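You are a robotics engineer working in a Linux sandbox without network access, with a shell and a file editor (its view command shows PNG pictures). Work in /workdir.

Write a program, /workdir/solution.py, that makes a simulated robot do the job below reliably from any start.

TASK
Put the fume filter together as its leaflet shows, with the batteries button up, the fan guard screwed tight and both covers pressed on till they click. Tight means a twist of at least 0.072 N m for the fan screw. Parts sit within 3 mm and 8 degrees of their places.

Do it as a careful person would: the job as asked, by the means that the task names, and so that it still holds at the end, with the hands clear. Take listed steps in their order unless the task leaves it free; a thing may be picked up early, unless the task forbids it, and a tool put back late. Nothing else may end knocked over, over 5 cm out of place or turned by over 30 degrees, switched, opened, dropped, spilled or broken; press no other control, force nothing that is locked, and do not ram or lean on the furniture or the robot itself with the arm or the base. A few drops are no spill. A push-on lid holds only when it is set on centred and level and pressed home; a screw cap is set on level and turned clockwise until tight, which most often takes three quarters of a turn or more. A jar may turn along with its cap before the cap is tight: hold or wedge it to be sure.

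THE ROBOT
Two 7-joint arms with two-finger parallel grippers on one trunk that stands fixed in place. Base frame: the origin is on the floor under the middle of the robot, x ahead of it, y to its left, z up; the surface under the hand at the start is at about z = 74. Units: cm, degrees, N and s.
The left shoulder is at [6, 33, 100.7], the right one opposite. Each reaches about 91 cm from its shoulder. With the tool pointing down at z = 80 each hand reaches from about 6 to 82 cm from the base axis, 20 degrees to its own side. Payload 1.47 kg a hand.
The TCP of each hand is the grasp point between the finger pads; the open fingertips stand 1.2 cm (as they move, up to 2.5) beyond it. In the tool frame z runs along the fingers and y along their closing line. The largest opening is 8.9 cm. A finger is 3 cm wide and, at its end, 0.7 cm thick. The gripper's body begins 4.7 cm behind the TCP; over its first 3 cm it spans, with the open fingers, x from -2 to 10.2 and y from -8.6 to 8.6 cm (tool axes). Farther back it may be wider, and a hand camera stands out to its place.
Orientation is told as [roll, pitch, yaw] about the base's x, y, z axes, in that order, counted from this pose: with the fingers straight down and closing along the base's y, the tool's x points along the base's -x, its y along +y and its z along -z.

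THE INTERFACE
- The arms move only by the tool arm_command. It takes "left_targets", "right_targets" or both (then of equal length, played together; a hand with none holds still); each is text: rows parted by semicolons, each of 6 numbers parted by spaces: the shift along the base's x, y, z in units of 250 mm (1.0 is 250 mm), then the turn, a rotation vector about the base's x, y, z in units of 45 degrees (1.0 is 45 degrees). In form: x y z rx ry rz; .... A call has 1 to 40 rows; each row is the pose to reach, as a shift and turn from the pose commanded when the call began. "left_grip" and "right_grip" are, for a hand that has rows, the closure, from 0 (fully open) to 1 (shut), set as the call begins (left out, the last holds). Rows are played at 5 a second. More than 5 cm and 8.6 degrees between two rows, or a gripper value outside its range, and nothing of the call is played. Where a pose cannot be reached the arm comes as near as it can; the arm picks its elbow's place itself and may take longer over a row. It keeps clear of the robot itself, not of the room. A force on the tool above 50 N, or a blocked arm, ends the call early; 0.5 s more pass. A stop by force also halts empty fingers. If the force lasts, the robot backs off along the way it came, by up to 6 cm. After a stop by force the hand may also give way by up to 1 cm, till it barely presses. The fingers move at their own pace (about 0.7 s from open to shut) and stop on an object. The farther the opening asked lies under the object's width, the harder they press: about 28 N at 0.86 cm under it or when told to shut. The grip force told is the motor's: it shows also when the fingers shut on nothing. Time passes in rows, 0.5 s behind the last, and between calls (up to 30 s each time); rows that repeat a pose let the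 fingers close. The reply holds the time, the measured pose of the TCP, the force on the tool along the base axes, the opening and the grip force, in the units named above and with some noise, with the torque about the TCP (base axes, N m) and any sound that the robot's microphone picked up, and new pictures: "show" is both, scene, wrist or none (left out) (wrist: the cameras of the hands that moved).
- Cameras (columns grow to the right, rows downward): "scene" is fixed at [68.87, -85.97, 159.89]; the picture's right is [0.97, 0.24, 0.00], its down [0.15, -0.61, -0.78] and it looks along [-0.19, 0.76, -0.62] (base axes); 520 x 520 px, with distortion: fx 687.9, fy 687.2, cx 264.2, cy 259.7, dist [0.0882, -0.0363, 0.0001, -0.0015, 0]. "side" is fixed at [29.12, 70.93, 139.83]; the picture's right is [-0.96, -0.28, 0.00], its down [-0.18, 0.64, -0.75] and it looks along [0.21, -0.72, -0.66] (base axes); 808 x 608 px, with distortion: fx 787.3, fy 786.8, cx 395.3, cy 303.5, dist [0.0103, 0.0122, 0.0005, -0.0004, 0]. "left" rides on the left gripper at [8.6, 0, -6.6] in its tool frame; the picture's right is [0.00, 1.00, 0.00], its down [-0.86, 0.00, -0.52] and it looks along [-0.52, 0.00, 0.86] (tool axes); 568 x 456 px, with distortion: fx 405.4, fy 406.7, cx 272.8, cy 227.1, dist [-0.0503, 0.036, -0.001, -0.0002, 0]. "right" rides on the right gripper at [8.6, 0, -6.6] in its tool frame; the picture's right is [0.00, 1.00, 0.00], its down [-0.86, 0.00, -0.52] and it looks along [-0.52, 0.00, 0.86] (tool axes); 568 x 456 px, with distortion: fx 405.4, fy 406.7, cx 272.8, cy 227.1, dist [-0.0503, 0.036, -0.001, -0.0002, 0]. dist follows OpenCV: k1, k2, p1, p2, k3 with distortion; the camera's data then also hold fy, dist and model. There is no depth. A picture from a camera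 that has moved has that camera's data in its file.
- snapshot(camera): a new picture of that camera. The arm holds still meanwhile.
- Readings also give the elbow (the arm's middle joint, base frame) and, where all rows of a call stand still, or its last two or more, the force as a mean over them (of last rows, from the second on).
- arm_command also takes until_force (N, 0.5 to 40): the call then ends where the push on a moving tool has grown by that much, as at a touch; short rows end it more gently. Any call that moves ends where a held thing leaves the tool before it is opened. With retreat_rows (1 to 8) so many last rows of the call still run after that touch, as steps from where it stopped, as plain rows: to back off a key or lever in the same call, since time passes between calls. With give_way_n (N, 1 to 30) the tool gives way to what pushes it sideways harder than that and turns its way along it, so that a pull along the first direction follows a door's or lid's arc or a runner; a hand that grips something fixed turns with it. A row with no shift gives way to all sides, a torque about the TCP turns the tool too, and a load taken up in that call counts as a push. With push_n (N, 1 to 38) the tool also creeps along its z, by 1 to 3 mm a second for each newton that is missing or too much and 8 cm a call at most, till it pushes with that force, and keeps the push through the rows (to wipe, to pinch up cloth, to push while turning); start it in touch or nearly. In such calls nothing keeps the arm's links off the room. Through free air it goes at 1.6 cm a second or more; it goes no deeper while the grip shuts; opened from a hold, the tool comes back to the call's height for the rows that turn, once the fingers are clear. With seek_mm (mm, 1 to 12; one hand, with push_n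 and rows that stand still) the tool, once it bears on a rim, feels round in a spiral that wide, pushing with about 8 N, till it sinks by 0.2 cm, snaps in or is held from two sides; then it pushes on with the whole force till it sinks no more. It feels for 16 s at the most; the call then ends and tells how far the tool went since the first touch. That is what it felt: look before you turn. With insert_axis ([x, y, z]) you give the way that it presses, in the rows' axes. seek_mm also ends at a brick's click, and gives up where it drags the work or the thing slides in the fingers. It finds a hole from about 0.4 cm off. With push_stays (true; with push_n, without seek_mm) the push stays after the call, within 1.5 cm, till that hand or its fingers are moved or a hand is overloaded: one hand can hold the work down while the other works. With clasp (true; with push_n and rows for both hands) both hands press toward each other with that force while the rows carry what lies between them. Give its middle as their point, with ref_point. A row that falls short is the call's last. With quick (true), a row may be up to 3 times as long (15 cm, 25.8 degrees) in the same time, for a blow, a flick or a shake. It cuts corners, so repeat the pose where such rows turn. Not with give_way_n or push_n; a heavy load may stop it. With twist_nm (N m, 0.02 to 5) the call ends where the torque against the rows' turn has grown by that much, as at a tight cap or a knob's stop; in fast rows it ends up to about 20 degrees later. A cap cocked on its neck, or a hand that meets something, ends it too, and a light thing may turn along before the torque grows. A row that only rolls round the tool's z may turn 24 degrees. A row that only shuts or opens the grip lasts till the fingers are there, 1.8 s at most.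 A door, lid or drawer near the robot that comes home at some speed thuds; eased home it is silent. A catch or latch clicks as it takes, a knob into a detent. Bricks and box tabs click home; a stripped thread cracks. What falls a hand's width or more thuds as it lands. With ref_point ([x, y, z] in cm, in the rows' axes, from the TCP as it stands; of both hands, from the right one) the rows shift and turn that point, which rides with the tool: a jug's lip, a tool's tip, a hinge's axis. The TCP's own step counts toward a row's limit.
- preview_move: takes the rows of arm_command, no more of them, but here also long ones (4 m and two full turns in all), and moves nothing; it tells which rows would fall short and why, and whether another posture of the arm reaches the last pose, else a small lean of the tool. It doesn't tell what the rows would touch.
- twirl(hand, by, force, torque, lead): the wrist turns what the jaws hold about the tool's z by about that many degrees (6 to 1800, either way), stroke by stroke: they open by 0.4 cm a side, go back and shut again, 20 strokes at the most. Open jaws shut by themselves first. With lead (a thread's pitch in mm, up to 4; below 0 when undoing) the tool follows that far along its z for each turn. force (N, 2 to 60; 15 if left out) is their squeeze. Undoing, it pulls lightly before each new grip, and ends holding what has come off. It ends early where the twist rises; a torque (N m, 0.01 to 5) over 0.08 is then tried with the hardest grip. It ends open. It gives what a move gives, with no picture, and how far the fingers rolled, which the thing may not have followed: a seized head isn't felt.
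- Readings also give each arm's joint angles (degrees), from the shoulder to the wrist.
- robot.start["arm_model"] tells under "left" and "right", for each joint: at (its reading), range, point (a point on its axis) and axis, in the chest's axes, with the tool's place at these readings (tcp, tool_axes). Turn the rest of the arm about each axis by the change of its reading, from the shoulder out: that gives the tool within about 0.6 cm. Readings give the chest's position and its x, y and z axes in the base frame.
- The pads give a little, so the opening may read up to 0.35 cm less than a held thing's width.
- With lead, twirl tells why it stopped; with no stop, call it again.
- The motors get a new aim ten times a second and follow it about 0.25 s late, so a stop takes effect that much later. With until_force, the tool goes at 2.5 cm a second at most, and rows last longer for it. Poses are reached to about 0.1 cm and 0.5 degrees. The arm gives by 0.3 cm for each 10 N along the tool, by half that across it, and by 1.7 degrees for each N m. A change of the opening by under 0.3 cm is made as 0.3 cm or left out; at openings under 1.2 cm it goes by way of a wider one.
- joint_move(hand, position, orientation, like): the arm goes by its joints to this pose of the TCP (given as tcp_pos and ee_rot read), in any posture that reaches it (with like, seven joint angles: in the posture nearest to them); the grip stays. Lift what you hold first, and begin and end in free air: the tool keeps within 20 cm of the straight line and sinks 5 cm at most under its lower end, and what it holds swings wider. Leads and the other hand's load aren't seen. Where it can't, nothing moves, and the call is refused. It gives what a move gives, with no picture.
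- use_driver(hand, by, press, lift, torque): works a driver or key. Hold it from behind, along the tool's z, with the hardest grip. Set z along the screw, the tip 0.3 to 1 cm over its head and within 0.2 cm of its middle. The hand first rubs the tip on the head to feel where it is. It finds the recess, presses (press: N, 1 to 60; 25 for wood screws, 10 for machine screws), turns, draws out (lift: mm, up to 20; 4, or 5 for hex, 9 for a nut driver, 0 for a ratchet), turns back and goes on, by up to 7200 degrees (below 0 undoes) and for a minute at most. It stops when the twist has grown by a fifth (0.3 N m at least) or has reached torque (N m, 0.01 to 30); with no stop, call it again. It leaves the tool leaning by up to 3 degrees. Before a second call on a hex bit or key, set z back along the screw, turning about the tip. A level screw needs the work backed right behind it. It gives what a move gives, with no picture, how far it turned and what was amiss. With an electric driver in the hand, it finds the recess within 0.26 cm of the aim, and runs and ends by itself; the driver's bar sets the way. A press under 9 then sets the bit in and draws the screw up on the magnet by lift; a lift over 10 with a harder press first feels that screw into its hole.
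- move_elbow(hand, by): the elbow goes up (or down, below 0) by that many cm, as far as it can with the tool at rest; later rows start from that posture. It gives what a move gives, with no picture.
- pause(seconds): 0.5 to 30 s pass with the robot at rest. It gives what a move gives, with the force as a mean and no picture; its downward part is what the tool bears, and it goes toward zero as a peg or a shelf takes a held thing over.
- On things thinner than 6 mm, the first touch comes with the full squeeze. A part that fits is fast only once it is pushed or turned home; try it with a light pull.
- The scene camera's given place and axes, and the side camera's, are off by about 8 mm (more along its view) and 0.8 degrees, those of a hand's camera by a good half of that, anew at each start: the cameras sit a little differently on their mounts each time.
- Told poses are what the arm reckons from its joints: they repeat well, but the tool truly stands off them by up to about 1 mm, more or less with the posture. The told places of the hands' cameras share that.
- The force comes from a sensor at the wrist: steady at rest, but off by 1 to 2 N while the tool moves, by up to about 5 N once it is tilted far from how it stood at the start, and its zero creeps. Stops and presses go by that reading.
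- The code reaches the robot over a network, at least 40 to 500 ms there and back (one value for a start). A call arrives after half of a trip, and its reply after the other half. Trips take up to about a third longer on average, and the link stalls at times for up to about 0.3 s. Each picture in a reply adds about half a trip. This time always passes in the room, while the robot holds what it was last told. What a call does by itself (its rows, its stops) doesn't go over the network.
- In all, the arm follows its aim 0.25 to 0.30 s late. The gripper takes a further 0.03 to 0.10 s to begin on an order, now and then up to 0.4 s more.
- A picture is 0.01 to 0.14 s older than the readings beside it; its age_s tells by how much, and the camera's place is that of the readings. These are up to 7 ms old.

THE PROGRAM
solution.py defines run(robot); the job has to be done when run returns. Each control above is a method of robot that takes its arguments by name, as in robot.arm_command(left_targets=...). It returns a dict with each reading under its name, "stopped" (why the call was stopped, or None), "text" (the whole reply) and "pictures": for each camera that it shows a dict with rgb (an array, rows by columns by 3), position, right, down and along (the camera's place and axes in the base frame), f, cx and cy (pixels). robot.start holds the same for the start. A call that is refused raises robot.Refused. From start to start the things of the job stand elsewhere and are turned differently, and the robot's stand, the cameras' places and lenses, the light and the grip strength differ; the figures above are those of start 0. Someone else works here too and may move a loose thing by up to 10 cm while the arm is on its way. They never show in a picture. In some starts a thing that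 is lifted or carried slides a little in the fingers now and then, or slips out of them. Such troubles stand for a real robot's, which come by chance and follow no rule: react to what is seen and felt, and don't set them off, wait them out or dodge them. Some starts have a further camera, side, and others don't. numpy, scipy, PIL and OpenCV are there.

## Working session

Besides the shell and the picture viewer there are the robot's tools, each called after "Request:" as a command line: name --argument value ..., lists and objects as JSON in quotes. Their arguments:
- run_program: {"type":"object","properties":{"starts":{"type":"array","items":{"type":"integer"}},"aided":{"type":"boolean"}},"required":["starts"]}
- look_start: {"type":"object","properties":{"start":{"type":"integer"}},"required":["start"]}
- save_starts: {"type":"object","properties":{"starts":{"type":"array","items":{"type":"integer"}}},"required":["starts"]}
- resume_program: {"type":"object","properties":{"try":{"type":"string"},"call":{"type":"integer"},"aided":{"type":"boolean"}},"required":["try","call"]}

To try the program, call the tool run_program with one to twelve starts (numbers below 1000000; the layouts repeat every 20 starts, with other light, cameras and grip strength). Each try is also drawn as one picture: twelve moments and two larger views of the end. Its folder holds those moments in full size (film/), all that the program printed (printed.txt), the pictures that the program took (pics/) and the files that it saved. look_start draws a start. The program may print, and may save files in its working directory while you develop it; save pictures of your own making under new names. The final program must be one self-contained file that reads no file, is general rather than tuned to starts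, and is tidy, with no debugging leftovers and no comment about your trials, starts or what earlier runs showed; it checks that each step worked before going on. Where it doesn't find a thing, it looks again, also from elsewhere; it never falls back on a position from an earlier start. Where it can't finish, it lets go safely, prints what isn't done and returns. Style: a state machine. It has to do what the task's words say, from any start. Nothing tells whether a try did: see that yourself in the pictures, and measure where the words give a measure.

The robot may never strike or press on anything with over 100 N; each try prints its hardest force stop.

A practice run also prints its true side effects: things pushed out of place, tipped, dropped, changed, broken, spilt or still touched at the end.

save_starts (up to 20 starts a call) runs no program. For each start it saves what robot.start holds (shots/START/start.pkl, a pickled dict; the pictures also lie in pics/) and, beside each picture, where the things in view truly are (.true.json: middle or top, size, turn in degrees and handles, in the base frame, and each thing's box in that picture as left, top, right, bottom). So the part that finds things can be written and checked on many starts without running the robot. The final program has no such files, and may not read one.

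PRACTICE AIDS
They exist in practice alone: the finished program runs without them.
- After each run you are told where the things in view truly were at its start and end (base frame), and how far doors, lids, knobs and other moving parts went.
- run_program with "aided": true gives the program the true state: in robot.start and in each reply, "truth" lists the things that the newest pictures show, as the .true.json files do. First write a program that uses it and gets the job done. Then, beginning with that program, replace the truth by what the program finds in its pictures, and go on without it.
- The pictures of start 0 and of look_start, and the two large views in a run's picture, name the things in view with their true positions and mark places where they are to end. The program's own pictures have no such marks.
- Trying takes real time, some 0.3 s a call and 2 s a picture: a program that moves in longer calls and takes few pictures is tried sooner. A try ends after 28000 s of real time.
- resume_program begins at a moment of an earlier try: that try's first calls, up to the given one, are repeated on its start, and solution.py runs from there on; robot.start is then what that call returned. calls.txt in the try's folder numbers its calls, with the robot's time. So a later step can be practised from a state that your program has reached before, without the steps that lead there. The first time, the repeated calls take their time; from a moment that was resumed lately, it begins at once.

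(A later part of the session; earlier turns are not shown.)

```bash
cd /workdir && sed -n 420,500p src/i_job.py; cat src/h_arm.py
```

```text
        else:
            self.part.fitted, self.step.part, self.setbacks = True, self.part, 0
        self.part = self.transfer = None
        return State.PLAN

    # ----- screws

    def drive(self):
        """Tightens the screws with the driver in the hand; it then goes back into its stand."""
        for step in 2 * self.loose_screws:
            step.tight = step.tight or self.tighten(step.part.pose)
        return State.FIT

    def tighten(self, screw):
        """Drives the screw at a pose. Returns whether it ends all the way down and tight."""
        rig, arm, world = self.rig, self.arm, self.world
        head = place(screw, -SCREW_TIP * Z)
        attitude = self.planner(self.part).driving_attitude(arm.hand, head, rig.hold)
        if attitude is None:
            return False

        def tip_at(point):
            return placed_at(attitude, point - attitude[:3, :3] @ place(rig.hold, DRIVER_TIP * Z))

        view = rig.come_down(tip_at(head + 2 * Z))
        if not rig.hold_seen or angle_between(rig.hold[:3, 2], -Z) > 3:
            return False
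        load = rig.load.at(view.tool).grown(0.1)
        world.follow([view], self.part, load)
        hole = world.screw_hole(screw, [view], load)
        if hole is None or looks_empty(view, hole):
            return False
        arm.steer(tip_at(np.r_[hole[:2], head[2] + 0.6]))
        for _ in range(3):
            stopped = arm.call("use_driver", hand=arm.hand, by=3600, press=10, lift=4, torque=TIGHTENING)
            arm.commanded = arm.told
            note(arm.reading["text"].split("chest axes")[1][70:], "tip", place(inverse(self.world.housing) @ rig.held, DRIVER_TIP * Z))  #DEV
            if stopped:
                break
        down = abs(place(rig.held, DRIVER_TIP * Z)[2] - world.level(TIGHT_TIP)) < 0.3
        arm.glide(raised(arm.aim, 3.0), 1.0)
        arm.swing(tip_at(head + 3 * Z))
        return down and "twist has grown" in (stopped or "")

    # ----- setbacks and the end

    def recover(self):
        """Sets a held part down for a new grip, where that can be done; else looks for the part again."""
        rig = self.rig
        if not self.calibrated:
            return State.CALIBRATE
        if rig.part and not self.arm.gripped:
            rig.part.pose, rig.part, rig.hold = rig.held, None, None
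        rig.rise()
        if not rig.part:
            return State.LOCATE if self.part else State.PLAN
        self.transfer.take, self.transfer.pose = self.arm.tool, rig.held
        planner = self.planner(rig.part)
        placings = () if rig.part.kind is DRIVER else planner.placings(self.seat_of(rig.part.kind))
        transfer = next(filter(None, (planner.putting(self.transfer, goals) for goals in placings)), None)
        if transfer:
            self.transfer, self.then = transfer, State.SET_DOWN
        return self.then

    def finish(self):
        """Lets go of what is still held, where it bears on something, and takes the hand aside."""
        rig = self.rig
        if rig.part and self.arm.gripped:
            self.arm.feel(raised(self.arm.aim, self.world.level(TABLE_TOP) - rig.held[2, 3]), 3, 1.0)
            rig.release()
        rig.part = None
        if self.calibrated:
            rig.rise()
            rig.travel(parked(self.arm.hand))
        return State.END


def run(robot):
    Job(robot).run()
# --------------------------------------------------------------------------- moving

class Arm:
    """One arm: keeps track of the commanded pose and moves by absolute poses."""

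    def __init__(self, robot, hand):
        self.robot, self.hand, self.mount = robot, hand, Mount()
        self.reading = robot.start
        self.commanded = self.told
        self.gripped = None  # the opening at which the fingers stopped on a part
        self.sounds = ""

    def read(self, name):
        return self.reading[f"{self.hand}_{name}"]

    @property
    def told(self):
        pose = shift(*self.read("tcp_pos"))
        pose[:3, :3] = Rotation.from_euler("xyz", self.read("ee_rot"), degrees=True).as_matrix()
        return pose @ DOWN

    @property
    def tool(self):
        return self.mount.base @ self.told @ self.mount.tool

    @property
    def aim(self):
        return self.mount.base @ self.commanded @ self.mount.tool

    @property
    def width(self):
        return self.read("grip_width")

    def as_told(self, pose):
        return inverse(self.mount.base) @ pose @ inverse(self.mount.tool)

    def call(self, control, **arguments):
        self.reading = getattr(self.robot, control)(**arguments)
        self.sounds += str(self.reading.get("heard") or "")
        if self.gripped and self.width < self.gripped - 0.3:
            self.gripped, self.commanded = None, self.told
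            raise Trouble("the part has left the fingers")
        return self.reading["stopped"]

    def play(self, poses, opening=None, **options):
        """Plays poses as rows. Returns why the call was stopped, or None."""
        poses = [self.as_told(pose) for pose in poses]
        rows = [np.r_[(pose[:3, 3] - self.commanded[:3, 3]) / 25,
                      rotation_vector(pose @ inverse(self.commanded)) / 45] for pose in poses]
        options[f"{self.hand}_targets"] = ";".join(" ".join(f"{v:.6f}" for v in row) for row in rows)
        if opening is not None:
            options[f"{self.hand}_grip"] = float(np.clip(1 - opening / OPEN, 0, 1))
        stopped = self.call("arm_command", **options)
        strayed = stopped or distance(self.told, poses[-1]) > 1.5 or "push_n" in options
        self.commanded = self.told if strayed else poses[-1]
        return stopped

    def glide(self, target, step=3.0, rest=0, **options):
        """Goes straight to a pose, step cm a row, and stays there for rest rows."""
        count = math.ceil(max(distance(target, self.aim) / step, swivel(target, self.aim) / 7, 1e-6))
        return self.play(straight(self.aim, target, min(count, 40 - rest)) + [target] * rest, **options)

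    def follow(self, legs):
        """Plays the legs of a route, coming to rest at each corner."""
        poses = [pose for leg in legs for pose in leg + leg[-1:]]
        for first in range(0, len(poses), 40):
            stopped = self.play(poses[first:first + 40])
            if stopped:
                return stopped
        return None

    def steer(self, target, steps=3, **options):
        """Goes to a pose in a few calls, each making up for what the one before fell short."""
        for pose in straight(self.tool, target, steps):
            stopped = self.glide(pose @ inverse(self.tool) @ self.aim, 0.5, **options)
            if stopped:
                return stopped
        return None

    def feel(self, target, force, step=0.5):
        """Goes to a pose, or as far as a touch: a stop past which a further go does not get."""
        for go in range(4):
            before = self.tool
            if not self.glide(target, step, until_force=force):
                return False
            if go and distance(before, self.tool) < 0.1:
                break
        return True

    def press(self, pushes):
        """Presses along the tool, ever harder, till something is heard to snap. Returns whether it was."""
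        for push in pushes:
            if "snap" not in self.sounds:
                self.play([self.aim] * 8, push_n=push)
        return "snap" in self.sounds

    def set_opening(self, opening):
        self.gripped = None
        self.play([self.aim], opening)

    def swing(self, target):
        """Goes by the joints to a pose in free air. Unlike rows, this ends in the posture that was planned."""
        told = self.as_told(target)
        angles = Rotation.from_matrix((told @ inverse(DOWN))[:3, :3]).as_euler("xyz", degrees=True)
        stopped = self.call("joint_move", hand=self.hand, position=told[:3, 3].tolist(),
                            orientation=angles.tolist(), like=posture(self.hand, target)[0].tolist())
        self.commanded = self.told if stopped else told
        return stopped

    def look(self):
        return View(self.robot.snapshot(camera=self.hand)["pictures"][self.hand], self.width, self.mount)


GLANCES = ((0, 0), (90, 0), (90, 50), (180, 10), (45, 15), (135, 15), (90, 31), (0, 15), (45, -10))


def parked(hand):
    return placed_at(facing(hand, 60), (28, SIDE[hand] * 50, 105))


class Rig:
    """The two arms at the bench: one works while the other waits aside."""

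    def __init__(self, robot, world):
        self.world = world
        self.arms = {hand: Arm(robot, hand) for hand in HANDS}
        self.arm = self.arms["right"]
        self.part = self.hold = None  # the part in the fingers, and its pose in the tool
        self.hold_seen = False        # whether the last look bore that pose out

    @property
    def load(self):
        return self.part.kind.boxes.at(self.hold) if self.part else Boxes()

    @property
    def held(self):
        return self.arm.tool @ self.hold

    def use(self, hand):
        if hand != self.arm.hand:
            self.travel(parked(self.arm.hand))
            self.arm = self.arms[hand]

    def rise(self):
        """Goes straight up until the fingers and their load are over the parts."""
        lowest = (finger_boxes(round(self.arm.width, 1)) + self.load).at(self.arm.tool).corners()[..., 2].min()
        way = self.world.level(BOARD_TOP + TRAVEL_HEIGHT) - lowest
        if way > 0.1:
            self.arm.glide(raised(self.arm.aim, way), 2.0)

    def travel(self, goal):
        """Goes to a pose over the things: with a load on a straight way, else by the joints."""
        arm, space = self.arm, Space(self.world, self.arm.hand, self.part)
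        legs = space.route(arm.aim, goal, arm.width, self.load)
        if legs is None and not self.part:
            self.rise()
            arm.swing(parked(arm.hand))
            legs = space.route(arm.aim, goal, arm.width)
        if legs is None:
            raise Trouble("the arm finds no way")
        if self.part:
            stopped = arm.follow(legs)
        else:
            stopped = any(arm.swing(pose) for leg in legs for pose in space.swings(arm.aim, leg, arm.width))
        if stopped or distance(arm.tool, goal) > 0.8 or swivel(arm.tool, goal) > 3:
            raise Trouble("the arm was stopped on its way")

    def outlook(self, hand, yaw, pitch, point, away):
        """A free pose from which the hand's camera sees a point from about so far; or None."""
        space = Space(self.world, hand)
        for more in range(0, 10, 2):
            pose = aimed_at(facing(hand, yaw, pitch), point, away + more)
            lowest = (finger_boxes(OPEN) + hand_boxes(OPEN)).at(pose).corners()[..., 2].min()
            if lowest > self.world.level(BOARD_TOP + TRAVEL_HEIGHT) and space.room(pose, OPEN) > 0.6:
                return pose
        return None

    def views_from(self, hand, poses):
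        self.use(hand)
        views = []
        for pose in poses:
            self.travel(pose)
            views.append(self.arm.look())
        return views

    def views_of(self, point, away=19):
        """Up to four views of a point from different sides, by the hand that is best placed for it."""
        poses = {hand: [self.outlook(hand, yaw, pitch, point, away) for yaw, pitch in GLANCES] for hand in HANDS}
        hand = max(HANDS, key=lambda hand: 2 * sum(pose is not None for pose in poses[hand][:4])
                   + 1.5 * (hand == self.arm.hand) + SIDE[hand] * point[1] / 20)
        return self.views_from(hand, [pose for pose in poses[hand] if pose is not None][:4])

    def grasp(self, transfer):
        """Shuts the fingers on a part and checks that they hold it as planned."""
        arm, kind, width = self.arm, transfer.part.kind, transfer.grip.width
        hold = squared(kind, inverse(arm.tool) @ transfer.pose)
        arm.set_opening(0.0 if kind in (SCREW, DRIVER) else width - 0.9)
        least = width - 0.4 if kind is not SCREW else 0.8 if transfer.grip.fits else 0.35
        if not least < arm.width < width + (0.4 if kind is not SCREW or transfer.grip.fits else 1.5):
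            arm.set_opening(transfer.opening)
            raise Trouble("the fingers missed the part")
        arm.gripped, self.part, self.hold = arm.width, transfer.part, hold

    def check_hold(self, views):
        """Measures how the part sits in the fingers, where it may have slid. The views show it
        before different grounds. A screw's lean cannot be told from them, so that is left as it is."""
        view, kind = views[-1], self.part.kind
        views, guess = [other.as_from(view) for other in views], view.tool @ self.hold
        pivot = view.tool @ shift(z=fingertip(self.arm.width) - 0.8)
        if kind is SCREW:
            fit = fit_pose(views, kind.edges, guess, (0.01, 0.01, 0.15, 0.1, 0.1, 0.1), NEAR[1:], pivot=guess)
            firm = slid = fit  #DEV
        else:
            firm = fit_pose(views, kind.edges, guess, (0.1, 0.03, 0.015, 0.2, 0.3, 0.2), NEAR[1:], pivot=pivot)
            slid = max((fit_pose(views, kind.edges, raised(pivot @ turn(Y, spin) @ inverse(pivot) @ guess, -sag),
                                 (0.01, 0.03, 0.3, 0.2, 5, 0.2), NEAR, pivot=pivot)
                        for sag in (0, 0.3, 0.7) for spin in (0, -8, 8)), key=lambda fit: fit.share)
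            fit = slid if slid.share > firm.share + 0.15 else firm
        note("hold", kind.name, six(inverse(pivot) @ fit.pose @ inverse(guess) @ pivot), round(firm.share, 2), round(slid.share, 2), fit.count); show(view, kind.edges, fit.pose, "hold")  #DEV
        self.hold_seen = fit.share > 0.3
        if self.hold_seen:
            self.hold = inverse(view.tool) @ fit.pose

    def come_down(self, tool):
        """Brings the held part down to a pose of the tool and checks its hold. Returns the last view."""
        self.travel(raised(tool, 2.5))
        views = [self.arm.look()]
        self.arm.glide(tool, 1.0, until_force=5)
        views.append(self.arm.look())
        self.check_hold(views)
        return views[-1]

    def carrying(self, pose, over=0.0):
        """The tool's pose that has the held part so far over a pose."""
        return raised(pose, over) @ inverse(self.hold)

    def lower(self, pose, force, rim=0.0, beyond=0.3):
        """Lowers the held part to a little beyond a pose, or till it bears on something; it creeps
        past a rim that lies so far over the pose. Returns how far over the pose it ends."""
        for over, step in ((max(rim - 0.3, -beyond), 0.06), (-beyond, 0.3)):
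            way = pose[2, 3] + over - self.held[2, 3]
            if way < -0.1 and self.arm.feel(raised(self.arm.aim, way), force, step):
                break
        note("lowered", six(shift(*-pose[:3, 3]) @ self.held @ inverse(pose) @ shift(*pose[:3, 3])))  #DEV
        return self.held[2, 3] - pose[2, 3]

    def release(self):
        self.part.pose = self.held
        self.arm.set_opening(np.clip(self.arm.width + 0.8, 1.8, OPEN))
        self.part = self.hold = None
        self.arm.glide(raised(self.arm.aim, 5), 2.0)
```

```bash
cd /workdir && cat src/g_planning.py
```

```text
# --------------------------------------------------------------------------- planning

TRAVEL_HEIGHT = 6.7  # over the board: clear of any part that stands on it
CARRYING_STEP = 3.0  # from one row to the next


class Space:
    """The room that one hand has among the things."""

    def __init__(self, world, hand, without=None):
        self.world, self.hand = world, hand
        self.things = world.things(without)
        if not any(part.kind is DRIVER for part in world.parts):
            self.things += DRIVER.boxes.at(world.housing @ STAND)
        self.solids = self.things + (BENCH_BOXES + UNSEEN_BOXES).at(world.housing) + ARM_BASES

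    def room(self, tool, width, load=Boxes(), enough=1.0):
        """The gap that hand, load and arm keep beyond their margins; -inf out of reach."""
        reached = posture(self.hand, tool)
        if reached is None:
            return -math.inf
        width = round(width, 1)
        room = (finger_boxes(width) + load).at(tool).gap(self.things, enough)
        if room > 0:
            room = min(room, hand_boxes(width).at(tool).gap(self.solids, enough + 0.4) - 0.4)
        if room > 0:
            room = min(room, arm_boxes(reached[1], tool).gap(self.things, enough + 1) - 1)
        return room

    def room_along(self, poses, width, load=Boxes()):
        room = 1.0
        for pose in poses:
            room = min(room, self.room(pose, width, load))
            if room <= 0:
                break
        return room

    def arc(self, start, end, count):
        """So many poses on the tool's way from start to end when the joints turn evenly."""
        first, last = (posture(self.hand, pose)[0] for pose in (start, end))
        return [forward(self.hand, first + share * (last - first))[0] for share in np.arange(1, count + 1) / count]

    def between(self, start, end):
        """Poses on the straight way from start to end, turning as the joints would;
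        None where the arm cannot follow them."""
        if any(posture(self.hand, pose) is None for pose in (start, end)):
            return None
        count = math.ceil(max(distance(start, end) / CARRYING_STEP, 1e-6))
        while True:
            poses = [placed_at(turned, shifted[:3, 3]) for turned, shifted
                     in zip(self.arc(start, end, count)[:-1], straight(start, end, count))] + [end]
            swing = max(swivel(a, b) for a, b in zip([start] + poses, poses))
            if swing < 8:
                break
            count = math.ceil(count * swing / 7.5)
        postures = [posture(self.hand, pose) for pose in [start] + poses]
        if any(reached is None for reached in postures):
            return None
        return poses if np.abs(np.diff([angles for angles, _ in postures], axis=0)).max() < 30 else None

    def swings(self, start, leg, width):
        """As few poses of a leg as will do when the joints swing from each to the next."""
        arc, half = self.arc(start, leg[-1], len(leg)), len(leg) // 2
        if not half or (min(pose[2, 3] for pose in arc) > min(start[2, 3], leg[-1][2, 3]) - 0.8
                        and max(map(distance, arc, leg)) < 14
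                        and self.room_along(arc, width) > 0.7 * self.room_along(leg, width)):
            return leg[-1:]
        return self.swings(start, leg[:half], width) + self.swings(leg[half - 1], leg[half:], width)

    def route(self, start, end, width, load=Boxes()):
        """Legs of poses that lead from start to end over the things, or None."""
        if posture(self.hand, end) is None:
            return None
        wanted = 0.7 * max(0.01, min(self.room(pose, width, load) for pose in (start, end)))
        shoulder = np.array([6.0, 33 * SIDE[self.hand], 0.0])
        low = [(finger_boxes(round(width, 1)) + load).at(pose).corners()[..., 2].min()
               for pose in (start, end)]
        for rise, back in sorted(itertools.product((0, 3, 6, 10, 15), (0, 4, 9, 16)), key=sum):
            level = self.world.level(BOARD_TOP + TRAVEL_HEIGHT + rise)
            stops = [raised(pose, max(0.0, level - under)) for pose, under in zip((start, end), low)]
            stops = [shift(*back * unit((shoulder - pose[:3, 3]) * (1, 0.5, 0))) @ pose for pose in stops]
            legs = [self.between(a, b) for a, b in zip([start] + stops, stops + [end])
                    if not np.allclose(a, b, atol=1e-3)]
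            if None not in legs and all(self.room_along(leg, width, load) >= wanted for leg in legs):
                return legs
        return None


def straight(start, end, count):
    """So many poses on the shortest way from start to end, the last at end."""
    spin, way = rotation_vector(end @ inverse(start)), end[:3, 3] - start[:3, 3]
    return [placed_at(nudge(np.r_[0, 0, 0, spin * share]) @ start, start[:3, 3] + way * share)
            for share in np.arange(1, count + 1) / count]


def squared(kind, hold):
    """How a part at this pose in the tool ends up once the pads have centred and aligned it."""
    own = np.abs(hold[1, :3]).argmax()
    across = kind.is_round and abs(hold[1, 2]) < 0.75
    old = hold[:3, 2 if kind.is_round else own]
    new = old * (1, 0, 1) if across else Y * np.sign(old[1])
    point = place(hold, HEAD * Z * (kind is SCREW and across))
    return shift(*point * (1, 0, 1)) @ turn(np.cross(old, new) + 1e-12, angle_between(old, new)) @ shift(*-point) @ hold


@dataclass
class Transfer:
    """How one hand takes a part and puts it somewhere."""
    hand: str
    part: Part
    grip: Grip
    pose: np.ndarray  # the part's pose, or a turn of it that looks the same
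    take: np.ndarray  # the tool's pose when the fingers shut
    opening: float
    cost: float
    goal: np.ndarray = None  # where the part is to be let go, in the housing's frame

    @property
    def hold(self):
        return squared(self.part.kind, inverse(self.take) @ self.pose)


class Planner:
    """Finds grips and places for one part."""

    def __init__(self, world, part, tools):
        self.world, self.part, self.kind, self.tools = world, part, part.kind, tools
        self.spaces = {hand: Space(world, hand, part) for hand in HANDS}

    def deepest(self, pose, grip, floor=None):
        """How deep the fingers may go on the part at a pose before they meet the floor under it."""
        tool, width = pose @ grip.tool(0), round(grip.width, 1)
        if tool[2, 2] > -0.3:
            return -math.inf
        tips = (finger_boxes(width) + finger_boxes(min(OPEN, width + 1))).at(tool).corners()[::2].reshape(-1, 3)
        gap = (tips[:, 2] - (floor or self.world.floor(tips, self.part))).min()
        return min(grip.most, (gap - (0.0 if self.kind is SCREW else 0.17)) / -tool[2, 2])

    def hover(self, take, opening):
        """The tool's pose from which the part is looked at first."""
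        hover = take @ shift(z=-6.5)
        lowest = finger_boxes(round(opening, 1)).at(hover).corners()[..., 2].min()
        return raised(hover, max(0.0, self.world.level(BOARD_TOP + TRAVEL_HEIGHT) - lowest))

    def room_to_take(self, hand, take, width, opening):
        space = self.spaces[hand]
        return min(space.room_along([take] + straight(take, self.hover(take, opening), 3), opening),
                   space.room_along([take, raised(take, 3.0)], width))

    def effort(self, hand, pose):
        """A cost for poses far from where the hand is, near the end of its reach, or tried in vain."""
        angles = posture(hand, pose)[0]
        tight = np.clip(1 - np.minimum(angles - JOINT_RANGE[:, 0], JOINT_RANGE[:, 1] - angles) / 15, 0, 1)
        now = self.tools[hand]
        vain = sum(distance(pose, tried.take) < 1.5 and swivel(pose, tried.take) < 20 for tried in self.world.mishaps)
        return 0.6 * tight.sum() + min(distance(pose, now), 10) / 60 + min(swivel(pose, now), 90) / 300 + vain

    def taking(self, hand, pose, grip, most):
        """The best way to take the part at a pose with a grip, at most so deep; None if there is none."""
        ways = []
        if self.kind.is_round and abs(pose[2, 2]) < 0.99:
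            pose = frame(pose[:3, 2], np.cross(Z, pose[:3, 2]), pose[:3, 3])
        for variant in (pose @ spin for spin in self.kind.turns):
            roll = abs(variant[2] @ grip.pose[:, 1])
            if roll > (0.3 if self.kind.is_round else 0.45):
                continue
            depth = min(most, self.deepest(variant, grip))
            if depth < grip.least:
                continue
            take = variant @ grip.tool(depth)
            span = 2 * np.abs(place(inverse(take) @ variant, self.kind.hull)[:, 1]).max()
            for spare in (1.8, 0.9):
                opening = min(OPEN, max(grip.width, span) + spare)
                room = self.room_to_take(hand, take, grip.width, opening)
                if room > 0.2:
                    cost = grip.cost + 2.8 - room - spare + most - depth + 3 * roll + self.effort(hand, take)
                    ways.append(Transfer(hand, self.part, grip, variant, take, opening, cost))
                if room > 0.2 or room == -math.inf:
                    break
        return cheapest(ways)

    def putting(self, transfer, goals):
        """The transfer with the best of the goals, or None where the hand has no room at any."""
        space, hold, width, ways = self.spaces[transfer.hand], transfer.hold, transfer.grip.width, []
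        for goal in goals:
            put = goal @ inverse(hold)
            room = min(space.room(put, width),
                       space.room_along([put, raised(put, 2.5), raised(put, 5)], min(OPEN, width + 0.7)))
            if room > 0.08:
                ways.append(replace(transfer, goal=inverse(self.world.housing) @ goal,
                                    cost=transfer.cost + 1 - room + self.effort(transfer.hand, put) / 2))
        return cheapest(ways)

    def transfers(self, pose, goals, grips, floor):
        """Transfers from a pose to one of the goals, over a floor: the best for each grip and hand."""
        for grip in sorted(grips, key=lambda grip: grip.cost):
            most = self.deepest(goals[0], grip, self.world.level(floor))
            for hand in HANDS if most >= grip.least else ():
                transfer = self.taking(hand, pose, grip, most)
                transfer = transfer and self.putting(transfer, goals)
                if transfer:
                    yield transfer

    def fitting(self, seat, pose=None):
        """The best transfer straight to a seat, which is given in the housing's frame; or None."""
        goals = [self.world.housing @ seat @ spin for spin in self.kind.turns if spin[2, 2] > 0]
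        return cheapest(self.transfers(self.part.pose if pose is None else pose, goals,
                                       [grip for grip in self.kind.grips if grip.fits], COLLAR + 0.05))

    def driving_attitude(self, hand, head, hold):
        """The tool's attitude for driving a screw: upright if the arm reaches that, else leaning a little."""
        inward = np.cross(head - (6, 33 * SIDE[hand], 0), Z)
        for lean in range(7):
            attitude = turn(inward, lean) @ facing(hand, 90)
            pose = placed_at(attitude, head - attitude[:3, :3] @ place(hold, DRIVER_TIP * Z))
            if self.spaces[hand].room_along([pose, raised(pose, 3.0)], DRIVER.size[1]) > 0:
                return attitude
        return None

    def driving(self, screws):
        """The best way to take the driver from behind, by a hand that reaches these screws; or None."""
        ways = []
        for hand, grip in itertools.product(HANDS, (grip for grip in DRIVER.grips if grip.tilt < 1)):
            transfer = self.part.pose[2, 2] > 0.98 and self.taking(hand, self.part.pose, grip, grip.most)
            attitudes = [self.driving_attitude(hand, place(screw, -SCREW_TIP * Z), transfer.hold)
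                         for screw in screws] if transfer else [None]
            if all(attitude is not None for attitude in attitudes):
                lean = max(angle_between(attitude[:3, 2], -Z) for attitude in attitudes)
                back = frame(Z, (inverse(self.world.housing) @ transfer.pose)[:3, 1], STAND[:3, 3])
                ways.append(replace(transfer, cost=transfer.cost + lean, goal=back))
        return cheapest(ways)

    def spots(self, rest):
        """Free places on the board for the part in a rest, the roomiest near the housing first."""
        things, found, spots = self.spaces["right"].things, [], []
        probe = Boxes.rod(0.5, 0.2, 3.0)
        reach = np.linalg.norm(place(rest, self.kind.hull)[:, :2], axis=1).max()
        for x, y in itertools.product(range(-27, 28, 3), range(-18, 8, 3)):
            spot = self.world.housing @ shift(x, y, BOARD_TOP)
            room = probe.at(spot).gap(things, 9.0) - reach
            if room > 0.6:
                found.append((math.hypot(x, y + 12) / 6 - min(room, 4.5), spot))
        for _, spot in sorted(found, key=lambda entry: entry[0]):
            if all(distance(spot, other) > 5 for other in spots):
                spots.append(spot)
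        return spots[:8]

    def prospect(self, seat, pose, handy):
        """What the next transfer would cost from a pose: to the seat from a handy rest, else upright."""
        if handy:
            transfer = self.fitting(seat, pose)
        else:
            transfer = cheapest(self.taking(hand, pose, grip, grip.most) for hand in HANDS
                                for grip in self.kind.grips if abs(grip.tilt - 45) < 1)
        return transfer.cost if transfer else math.inf

    def placings(self, seat):
        """Groups of poses in which the part would be good to be had: one group for each spot and rest."""
        for rest in (rest for rest in self.kind.rests if rest[2, 2] > -0.5):
            for spot in self.spots(rest):
                poses = [spot @ turn(Z, yaw) @ self.kind.resting(rest) for yaw in range(0, 360, 30)]
                period = 12 if rest[2, 2] < 0.99 else 1 if self.kind.is_round else 6
                costs = [self.prospect(seat, pose, rest is self.kind.rests[0]) for pose in poses[:period]]
                good = [pose for pose, cost in zip(poses, itertools.cycle(costs)) if cost < min(costs) + 0.5]
                if good:
                    yield good

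    def staging(self, seat):
        """A transfer to a free place from which the part is better to be had, or None."""
        grips = [grip for grip in self.kind.grips
                 if any(self.taking(hand, self.part.pose, grip, grip.most) for hand in HANDS)]
        for goals in self.placings(seat) if grips else ():
            transfer = cheapest(itertools.islice(self.transfers(self.part.pose, goals, grips, BOARD_TOP), 6))
            if transfer:
                return transfer
        return None


def cheapest(transfers):
    return min(filter(None, transfers), key=lambda transfer: transfer.cost, default=None)
```

```bash
cd /workdir && cat src/f_search.py
```

```text
# --------------------------------------------------------------------------- finding the parts

class Trouble(Exception):
    """A step did not work out."""


class World:
    """What is known of the bench."""

    def __init__(self):
        self.housing = self.leaflet = None
        self.parts = []
        self.mishaps = []          # the transfers in which taking a part has failed
        self.guard_missed = False  # whether a view has lately failed to show the guard in its seat

    def level(self, height):
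        return self.housing[2, 3] + height

    def loose(self, kind):
        return [part for part in self.parts if part.kind is kind and not part.fitted]

    def follow(self, views, without=None, screens=Boxes()):
        """Brings the place of the board, with all that is on it, up to date from views of the housing."""
        edges = sum((part.kind.edges.at(inverse(self.housing) @ part.pose) for part in self.parts
                     if part.fitted and part.kind not in (SCREW, DRIVER) and part is not without), HOUSING_EDGES)
        fit = refit(views, edges, self.housing, (0.15, 0.15, 1e-3, 1e-3, 1e-3, 0.25), self.screens(without) + screens)
        note("housing", six(inverse(self.housing) @ fit.pose), round(fit.share, 2), fit.count); show(views[-1], edges, fit.pose, "housing")  #DEV
        if fit.share > 0.5 and fit.count > 50:
            for part in self.parts:
                part.pose = fit.pose @ inverse(self.housing) @ part.pose
            self.housing = fit.pose

    def screw_hole(self, screw, views, screens=Boxes()):
        """The top of the guard's hole that is nearest to a pose, as the views show it; None where
        they do not show the guard."""
        guard = next(part for part in self.parts if part.kind is GUARD)
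        fit = refit(views, GUARD.edges, guard.pose, (0.15, 0.15, 0.03, 0.2, 0.2, 1),
                    self.screens(guard) + screens)
        note("guard", six(inverse(guard.pose) @ fit.pose), round(fit.share, 2), fit.count); show(views[0], GUARD.edges, fit.pose, "guard")  #DEV
        if fit.share < 0.45:
            self.guard_missed = True
            return None
        holes = place(fit.pose, [(0, side * SCREW_Y, GUARD.size[2] / 2) for side in (1, -1)])
        return min(holes, key=lambda hole: np.linalg.norm(hole - screw[:3, 3]))

    def has_screw(self, seat, views):
        """Whether the views show a screw's seat, and none of them shows it empty."""
        shown = [(view, hole) for view in views if (hole := self.screw_hole(seat, [view])) is not None]
        return bool(shown) and not any(looks_empty(view, hole) for view, hole in shown)

    def stands_plainly(self, part):
        """Whether a part stands upright on the board, with its middle well within the edge."""
        pose = inverse(self.housing) @ part.pose
        return (pose[2, 2] > 0.999 and abs(pose[2, 3] - part.kind.size[2] / 2 - BOARD_TOP) < 0.2
                and (pose[:2, 3] - 1 > BOARD[::2]).all() and (pose[:2, 3] + 1 < BOARD[1::2]).all())

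    def fixtures(self, without=None):
        """The blocks, the housing and the parts that are in their seats."""
        return sum((part.boxes for part in self.parts if part.fitted and part is not without),
                   (HOUSING_BOXES + BLOCK_BOXES).at(self.housing))

    def things(self, without=None):
        """All that stands on the bench."""
        boxes = self.fixtures(without) + LEAFLET_BOXES.at(self.leaflet)
        return sum((part.boxes for part in self.parts if not part.fitted and part is not without), boxes)

    def screens(self, without=None):
        """What may hide a part's edges."""
        return (self.things(without) + BOARD_BOXES.at(self.housing)).grown(-0.08)

    def floor(self, points, without=None):
        """The height of what lies under each point, loose parts aside."""
        x, y, _ = np.moveaxis(place(inverse(self.housing), points), -1, 0)
        corners = (self.fixtures(without).at(inverse(self.housing)) + BOARD_BOXES).corners()
        height = np.full(x.shape, TABLE_TOP)
        for low, high in zip(corners.min(1), corners.max(1)):
            over = (x > low[0]) & (x < high[0]) & (y > low[1]) & (y < high[1])
            height[over] = np.maximum(height[over], high[2])
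        return self.level(height)

    def within(self, points):
        """Which points lie on or round the board, and before the leaflet."""
        x, y, _ = np.moveaxis(place(inverse(self.housing), points), -1, 0)
        along, _, before = np.moveaxis(place(inverse(self.leaflet), points), -1, 0)
        return ((x > BOARD[0] - 12) & (x < BOARD[1] + 14) & (y > BOARD[2] - 5) & (y < BOARD[3] + 12)
                & ((before > 0.1) | (np.abs(along) > LEAFLET_WIDTH / 2 + 1)))


class Shades:
    """For each pixel of a view, from 0 to 1, how well it fits the look of each kind of part."""

    def __init__(self, view, world):
        self.free = view.free > 0
        self.greener, self.bluer = np.moveaxis(view.tint - view.mount.white.astype(np.float32), 2, 0).copy()
        self.light = np.log(view.soft.max(2) + 10)
        plain = np.log(view.rgb.mean(2) + 10)
        self.detail = np.abs(cv2.GaussianBlur(plain, (0, 0), 0.6) - cv2.GaussianBlur(plain, (0, 0), 1.6))
        self.scale = view.focal[0] / (view.eye[2] - world.level(BOARD_TOP))  # pixels to a cm
        self.housing = view.outline(HOUSING_BOXES.at(world.housing)) > 0
        self.wood = view.covered(BOARD_BOXES.at(world.housing)) & ~self.housing
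        self.table = ~(self.wood | self.housing | view.covered(LEAFLET_BOXES.at(world.leaflet)))

    def usual(self, image, surface):
        chosen = surface & self.free
        return np.percentile(image[chosen], 60) if chosen.any() else 0.0

    def thin(self, image, across):
        """By how much streaks and spots up to so many cm across stand over their ground."""
        disc = cv2.getStructuringElement(cv2.MORPH_ELLIPSE, (2 * round(across * self.scale / 2) + 1,) * 2)
        return cv2.morphologyEx(image, cv2.MORPH_TOPHAT, disc)

    def green(self):
        return ramp(self.greener - 0.6 * self.bluer, 0.13, 0.24) * ramp(self.greener, 0.06, 0.18)

    def blue(self):
        return ramp(self.bluer, 0.28, 0.45) * ramp(self.bluer - self.greener, 0.1, 0.25)

    def yellow(self):
        return ramp(self.bluer - 1.3 * self.greener, -0.38, -0.58)

    def orange(self):
        return ramp(self.greener - 0.25 * self.bluer, -0.14, -0.22)

    def grey(self):
        """Neither coloured nor wood."""
        wood = min(self.usual(self.bluer, self.wood), -0.3)
        return (ramp(self.bluer, wood + 0.05, wood + 0.2) * (1 - self.blue)
                * ramp(self.greener - self.bluer, 0.3, 0.2) * (1 - self.green))

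    def dark(self):
        darker = self.wood.astype(np.float32)
        for surface in (self.housing, self.table):
            darker[surface] = ramp(self.light[surface] - self.usual(self.light, surface), -0.1, -0.45)
        return self.grey * darker

    def grille(self):
        slots = cv2.GaussianBlur(self.thin(-self.light, 0.6), (0, 0), 0.4 * self.scale)
        return ramp(slots, 0.03, 0.15) * cv2.GaussianBlur(self.grey, (0, 0), 0.4 * self.scale)

    def shiny(self):
        detail = cv2.GaussianBlur(self.detail, (0, 0), 1.1)
        busy = ramp(detail - 1.3 * np.median(detail), 0.003, 0.025)
        corners = cv2.cornerMinEigenVal(self.light, 2 * round(0.8 * self.scale) + 1)
        compact = ramp(np.sqrt(np.maximum(corners, 0)) * self.scale, 0.08, 0.25)  # no part of a long line
        gleam = np.where(self.wood, self.thin(self.bluer, 1.5), 0.5 * self.thin(self.light, 1.3))
        return compact * (0.4 * busy + 0.6 * ramp(gleam, 0.03, 0.25) * np.minimum(1, 0.3 + 2 * busy))


def off_rest(kind, pose):
    """How many degrees a pose leans from the nearest in which the part rests on a level surface."""
    return angle_between(nearest_up(kind, pose), pose[2, :3])


def nearest_up(kind, pose):
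    """The part's own axis that would point up if it settled from this pose."""
    if kind.is_round:
        ups = [np.r_[unit(pose[2, :2] + 1e-9) * np.linalg.norm(rest[2, :2]), rest[2, 2]] for rest in kind.rests]
    else:
        ups = [(rest @ spin)[2, :3] for rest in kind.rests for spin in kind.turns]
    return max(ups, key=lambda up: up @ pose[2, :3])


def is_level(kind, pose):
    return off_rest(kind, pose) < 3


class Search:
    """Looks for one kind of part in some views: first by its colours, then by its edges."""

    def __init__(self, world, kind, views, without=None):
        self.world, self.kind, self.views, self.without = world, kind, views, without
        self.screens = world.screens(without)
        self.votes = {view: self.votes_of(view, kind.colours) for view in views}

    def votes_of(self, view, colours):
        """For each pixel, from -1 to 1, whether it shows such a part; 0 where it cannot tell."""
        view.shades = view.shades or Shades(view, self.world)
        likeness = np.max([getattr(view.shades, colour) for colour in colours], 0)
        known = sum((part.boxes for part in self.world.parts if part is not self.without),
                    BLOCK_BOXES.at(self.world.housing))
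        clear = view.free * (1 - view.outline(known.grown(0.1)))
        return cv2.GaussianBlur(((2 * likeness - 1) * clear).astype(np.float32), (0, 0), 0.8)

    def seeds(self, most, thorough):
        """The patches that look most like the part: a point of each, and from where it was seen."""
        found, span = [], sorted(self.kind.size)[1]
        for view in self.views:
            votes = self.votes[view] if thorough else (
                self.votes_of(view, self.kind.colours[:1]) * (view.shades.wood + 0.6 * view.shades.table))
            votes = np.maximum(votes, 0)[::2, ::2]
            blur = max(0.25 * span, 0.35) * view.shades.scale / 2
            weight = cv2.GaussianBlur(votes, (0, 0), blur) - 0.8 * cv2.GaussianBlur(votes, (0, 0), 3 * blur)
            peaks = (weight == ndimage.maximum_filter(weight, int(2 * blur) + 3)) & (weight > 0.02)
            pixels = [2 * pixel for pixel in np.argwhere(peaks)[:, ::-1] if view.inside(2 * pixel, 12)]
            for column, row in pixels:
                point = view.on_level((column, row), self.world.level(BOARD_TOP + min(self.kind.size) / 2))[0]
                found.append((weight[row // 2, column // 2], point, view.eye))
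        seeds = []
        for _, point, eye in sorted(found, key=lambda entry: -entry[0]):
            if self.world.within(point) and all(np.linalg.norm(point - other) > 0.4 * span + 1 for other, _ in seeds):
                seeds.append((point, eye))
        return seeds[:most]

    def best_views(self, point, most=4):
        """The nearest views that show a point."""
        shown = [view for view in self.views if view.inside(view.project(point), 15)
                 and not (view.fingers() + self.screens).hide(view.eye, point[None])[0]]
        return sorted(shown, key=lambda view: np.linalg.norm(view.eye - point))[:most]

    def attitudes(self, leaning):
        """Rotations to try: the part's rests, or else the leans between them, at all yaws."""
        kind = self.kind
        if leaning:
            leans = (22, 45, 68) + (112, 135) * (kind in (SCREW, DRIVER))
            rests = [turn(axis, lean) for axis in (Y, X)[:2 - kind.is_round] for lean in leans]
        else:
            rests = kind.rests[:2 if kind.is_round else 3]
        upright = [kind.is_round and abs(rest[2, 2]) > 0.99 for rest in rests]
        whole = leaning or kind in (SCREW, DRIVER)
        return [turn(Z, yaw) @ rest for rest, same in zip(rests, upright)
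                for yaw in range(0, 1 if same else 360 if whole else 180, 15 if leaning else 10)]

    def levels(self, point, eye):
        """The heights of the surfaces on which a part that is seen along this ray may rest."""
        heights = self.world.level(np.arange(TABLE_TOP, 4, 0.5))
        ray = eye + np.outer((heights - eye[2]) / (point[2] - eye[2]), point - eye)
        points = ray[:, None] + 1.2 * compass(4)
        floors = self.world.floor(points, self.without)
        over = points[..., 2] - floors
        return np.unique(np.round(floors[(over > 0) & (over < max(self.kind.size) / 2 + 0.5)], 2))[:3]

    def evidence(self, pose, view, shifts, edges=None):
        """How well a view bears out a pose, for each of some shifts of it:
        by the given edges alone, else by all of the part's edges and colours."""
        middle, trust = pose[:3, 3], 0.0 if edges else self.kind.trust
        edges, skin = (edges or self.kind.edges).at(pose), self.kind.skin @ pose[:3, :3].T
        areas = skin[:, 1] @ unit(view.eye - middle)
        some, patches = (np.flatnonzero(shown) for shown in (edges.facing(view.eye), areas > 0))
        some, patches = some[::1 + len(some) // 70], patches[::1 + len(patches) // 50]
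        points, count = np.r_[edges.points[some], middle + skin[patches, 0]], len(some)
        pixels = view.project(points)
        ways = view.project(points[:count] + 0.01 * edges.ways[some]) - pixels[:count]
        layers = np.round(np.arctan2(ways[:, 0], -ways[:, 1]) * 8 / np.pi).astype(int) % 8
        shown = view.inside(pixels) & ~self.screens.hide(view.eye, points + 0.03 * (view.eye - points))
        moves = view.project(middle + shifts) - view.project(middle)
        columns, rows = (np.clip((pixels[:, None, k] + moves[:, k] + 0.5).astype(int), 0, view.size[k] - 1)
                         for k in (0, 1))
        shown = shown[:, None] * view.free[rows, columns]
        edged = view.slopes[layers[:, None], rows[:count], columns[:count]].astype(float) * shown[:count]
        coloured = self.votes[view][rows[count:], columns[count:]] * shown[count:]
        return edged.sum(0) / max(count, 1) + trust * areas[patches] @ coloured / (areas[patches].sum() + 1e-6)

    def guesses(self, point, eye, views, leaning, most=5):
        """The poses near a seed that the views bear out best."""
        steps = np.linspace(-1, 1, 17) * (0.4 + max(self.kind.size) / 4.5)
        shifts = np.array([(x, y, 0) for x in steps for y in steps])
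        found = []
        for level, attitude in itertools.product(self.levels(point, eye), self.attitudes(leaning)):
            height = level - place(attitude, self.kind.hull)[:, 2].min()
            pose = placed_at(attitude, eye + (point - eye) * (height - eye[2]) / (point[2] - eye[2]))
            merits = sum(self.evidence(pose, view, shifts) for view in views)
            found.append((merits.max(), shift(*shifts[merits.argmax()]) @ pose))
        found.sort(key=lambda entry: -entry[0])
        return [pose for merit, pose in found[:most] if merit > 0.6 * found[0][0]]

    def polished(self, pose, views, leaning):
        """A guess moved in ever smaller steps to where the evidence is greatest, and its merit."""
        slants = range(-leaning, leaning + 1)
        ways = np.array(list(itertools.product(range(-3, 4), range(-3, 4), slants)))
        for size in (1.0, 0.6, 0.35, 0.2):
            tries, shifts = [], 0.1 * size * ways
            for yaw, lean in itertools.product((0, -1, 1), slants):
                spin = turn(Z, 5 * size * yaw) @ turn(np.cross(Z, pose[:3, 2]) + 1e-9, 9 * size * lean)
                turned = placed_at(spin @ pose, pose[:3, 3])
                merits = sum(self.evidence(turned, view, shifts) for view in views) / len(views)
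                tries.append((merits.max(), shift(*shifts[merits.argmax()]) @ turned))
            merit, pose = max(tries, key=lambda entry: entry[0])
        ends = np.outer((-2.7, 2.7), unit(pose[:3, 2] * (1, 1, 0) + 1e-9))
        beyond = sum(self.evidence(pose, view, ends) for view in views) / len(views)
        return pose, 2 * (merit - max(0.0, beyond.max()))  # a rib or a line of print runs on past its ends

    def marked(self, edges, pose, views):
        """Some edges at a pose, with what the views show near them."""
        return Fit(pose, [find_marks(view, edges, pose, 3, self.screens + view.fingers()) for view in views])

    def proof(self, pose, views):
        """From 0 to 1, how plainly the views show both the head and the shank of a screw."""
        head, shank = (np.mean([self.evidence(pose, view, np.zeros((1, 3)), edges) for view in views])
                       for edges in (HEAD_EDGES, SHANK_EDGES))
        fit = self.marked(SCREW.edges, pose, views)
        return (min(head / 0.21, shank / 0.35, 1) + min(fit.support(1.2) / max(0.6 * fit.count, 1), 1)) / 2

    def levelled(self, pose):
        """The nearest pose in which the part rests on a level surface."""
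        way = pose[:3, :3] @ nearest_up(self.kind, pose)
        level = placed_at(turn(np.cross(way, Z) + 1e-9, angle_between(way, Z)) @ pose, pose[:3, 3])
        floors = self.world.floor(pose[:3, 3] + 0.3 * compass(4), self.without)
        drops = floors - place(level, self.kind.edges.points)[:, 2].min()
        return raised(level, drops[np.abs(drops).argmin()])

    def fitted(self, guess, views, spreads, pivot=None, rounds=NEAR):
        """A guess moved onto the edges in the views, and its merit from 0 to 1."""
        fit = fit_pose(views, self.kind.edges, guess, spreads, rounds, self.screens, pivot)
        skin, votes, areas = self.kind.skin @ fit.pose[:3, :3].T, 0.0, 1e-6
        for view in views:
            pixels = view.project(fit.pose[:3, 3] + skin[:, 0])
            shown = np.maximum(skin[:, 1] @ unit(view.eye - fit.pose[:3, 3]), 0) * view.inside(pixels)
            votes, areas = votes + shown @ view.sample(pixels[None], self.votes[view])[0], areas + shown.sum()
        return fit.pose, fit.share * (0.75 + 0.25 * votes / areas)

    def track(self, pose, views):
        """A known pose brought up to date, and its merit. Its height and lean are kept."""
        if self.kind is SCREW:
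            return self.polished(pose, views, False)
        lean = 0.03 if is_level(self.kind, pose) and self.kind is not DRIVER else 2.0
        yaw = 0.01 if self.kind.is_round and abs(pose[2, 2]) > 0.99 else 6.0
        return self.fitted(pose, views, (0.4, 0.4, 0.01 + lean / 20, lean, lean, yaw))

    def refined(self, guess, views):
        """The best pose near a guess, and its merit; lying level unless the views speak against it."""
        if self.kind is SCREW:
            pose, merit = self.polished(guess, views, not is_level(SCREW, guess))
        else:
            pose, merit = self.fitted(guess, views, (0.4, 0.4, 0.15, 5, 5, 8))
        level = self.levelled(pose)
        found = [] if is_level(self.kind, pose) and distance(level, pose) < 0.35 else [(pose, merit)]
        if off_rest(self.kind, pose) < 20:
            found.append(self.track(level, views))
        if self.kind is SCREW:
            found = [(pose, merit * ramp(self.proof(pose, views), 0.65, 0.95)) for pose, merit in found]
        return max(found, key=self.rank)

    def rank(self, entry):
        """A merit, less what makes the pose unlikely."""
        kind, (pose, merit) = self.kind, entry
        sunk = (kind.bulk or kind.boxes).at(pose).grown(-0.2).gap(self.screens) < 0
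        if sunk or kind.boxes.at(pose).gap(self.screens + BENCH_BOXES.at(self.world.housing)) > 0.5:
            return merit - 1
        vain = sum(distance(pose, mishap.pose) < 1 for mishap in self.world.mishaps)
        return (merit - 0.07 * (vain + (not is_level(kind, pose)))
                - 0.05 * (abs(nearest_up(kind, pose)[2] ** 2 - kind.rests[0][2, 2] ** 2) > 0.5))

    def righted(self, pose, views):
        """The pose or its turn upside down, whichever the telling edges bear out better."""
        def telling(candidate):
            fit = self.marked(self.kind.tell, candidate, views)
            return fit.support(1.5) - 0.4 * fit.count + candidate[2, 2]
        flips = [] if self.kind in (SCREW, DRIVER) else [pose @ UPSIDE_DOWN]
        return max([pose] + flips, key=telling)

    def around(self, point, eye, thorough=True, hints=()):
        """The best pose near a seed and its rank, or None. Hints are poses that the part may be near."""
        views = self.best_views(point)
        if not views:
            return None
        found = [self.refined(self.fitted(hint, views, (1, 1, 1, 15, 15, 15), rounds=WIDE)[0], views)
                 for hint in hints if self.kind is not SCREW]
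        found += [self.refined(guess, views) for guess in self.guesses(point, eye, views[:3], False)]
        if max(map(self.rank, found), default=0.0) < 0.72 and (thorough or len(self.levels(point, eye)) != 1):
            found += [self.refined(guess, views) for guess in self.guesses(point, eye, views[:3], True)]
        best = max(found, key=self.rank, default=None)
        return best and (best[0], self.rank(best) - 0.2 * (len(views) == 1))

    def best(self, thorough, shunned=()):
        """The likeliest pose of such a part and its rank, or None."""
        found = []
        for point, eye in self.seeds(12 if thorough else 6, thorough):
            entry = self.around(point, eye, thorough)
            if entry and all(distance(entry[0], pose) > 1.5 for pose in shunned):
                found.append(entry)
                if entry[1] > 0.6 and is_level(self.kind, entry[0]):
                    break
        return likeliest(found)

    def near(self, point, hints):
        """The likeliest pose of such a part at or round a point and its rank, or None."""
        found = self.around(point, self.views[0].eye, True, hints)
        return found if found and found[1] > 0.6 else likeliest((found, self.best(True)))

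    def misses(self, pose):
        """Whether the views show a pose's place, but no such part there."""
        views = self.best_views(pose[:3, 3])
        return bool(views) and self.track(pose, views)[1] < 0.25

    def in_stand(self):
        """The likeliest pose of the driver in its stand, where it may lean a little, and its merit."""
        tip = self.world.housing @ STAND @ shift(z=DRIVER_TIP)
        views = self.best_views(place(tip, -2 * DRIVER_TIP * Z))
        if not views:
            return self.world.housing @ STAND, 0.0
        leans = [UPRIGHT] + [turn(axis, 3) for axis in compass(4)]
        return likeliest(self.fitted(tip @ lean @ turn(Z, yaw) @ shift(z=-DRIVER_TIP), views,
                                     (0.05, 0.05, 0.03, 2, 2, 10), tip)
                         for lean in leans for yaw in range(-20, 160, 30))


def likeliest(entries):
    return max(filter(None, entries), key=lambda entry: entry[1], default=None)


def looks_empty(view, hole):
    """Whether a screw hole in the guard shows as a dark spot."""
    inside, around = (view.sample(view.project(hole + points)[None], view.soft)[0].mean(1)
                      for points in (np.r_[0.08 * compass(12), 0.2 * compass(12)], 0.55 * compass(24)))
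    note("hole", round(np.percentile(inside, 85) / np.percentile(around, 60), 2))  #DEV
    return np.percentile(inside, 85) < 0.78 * np.percentile(around, 60)
```

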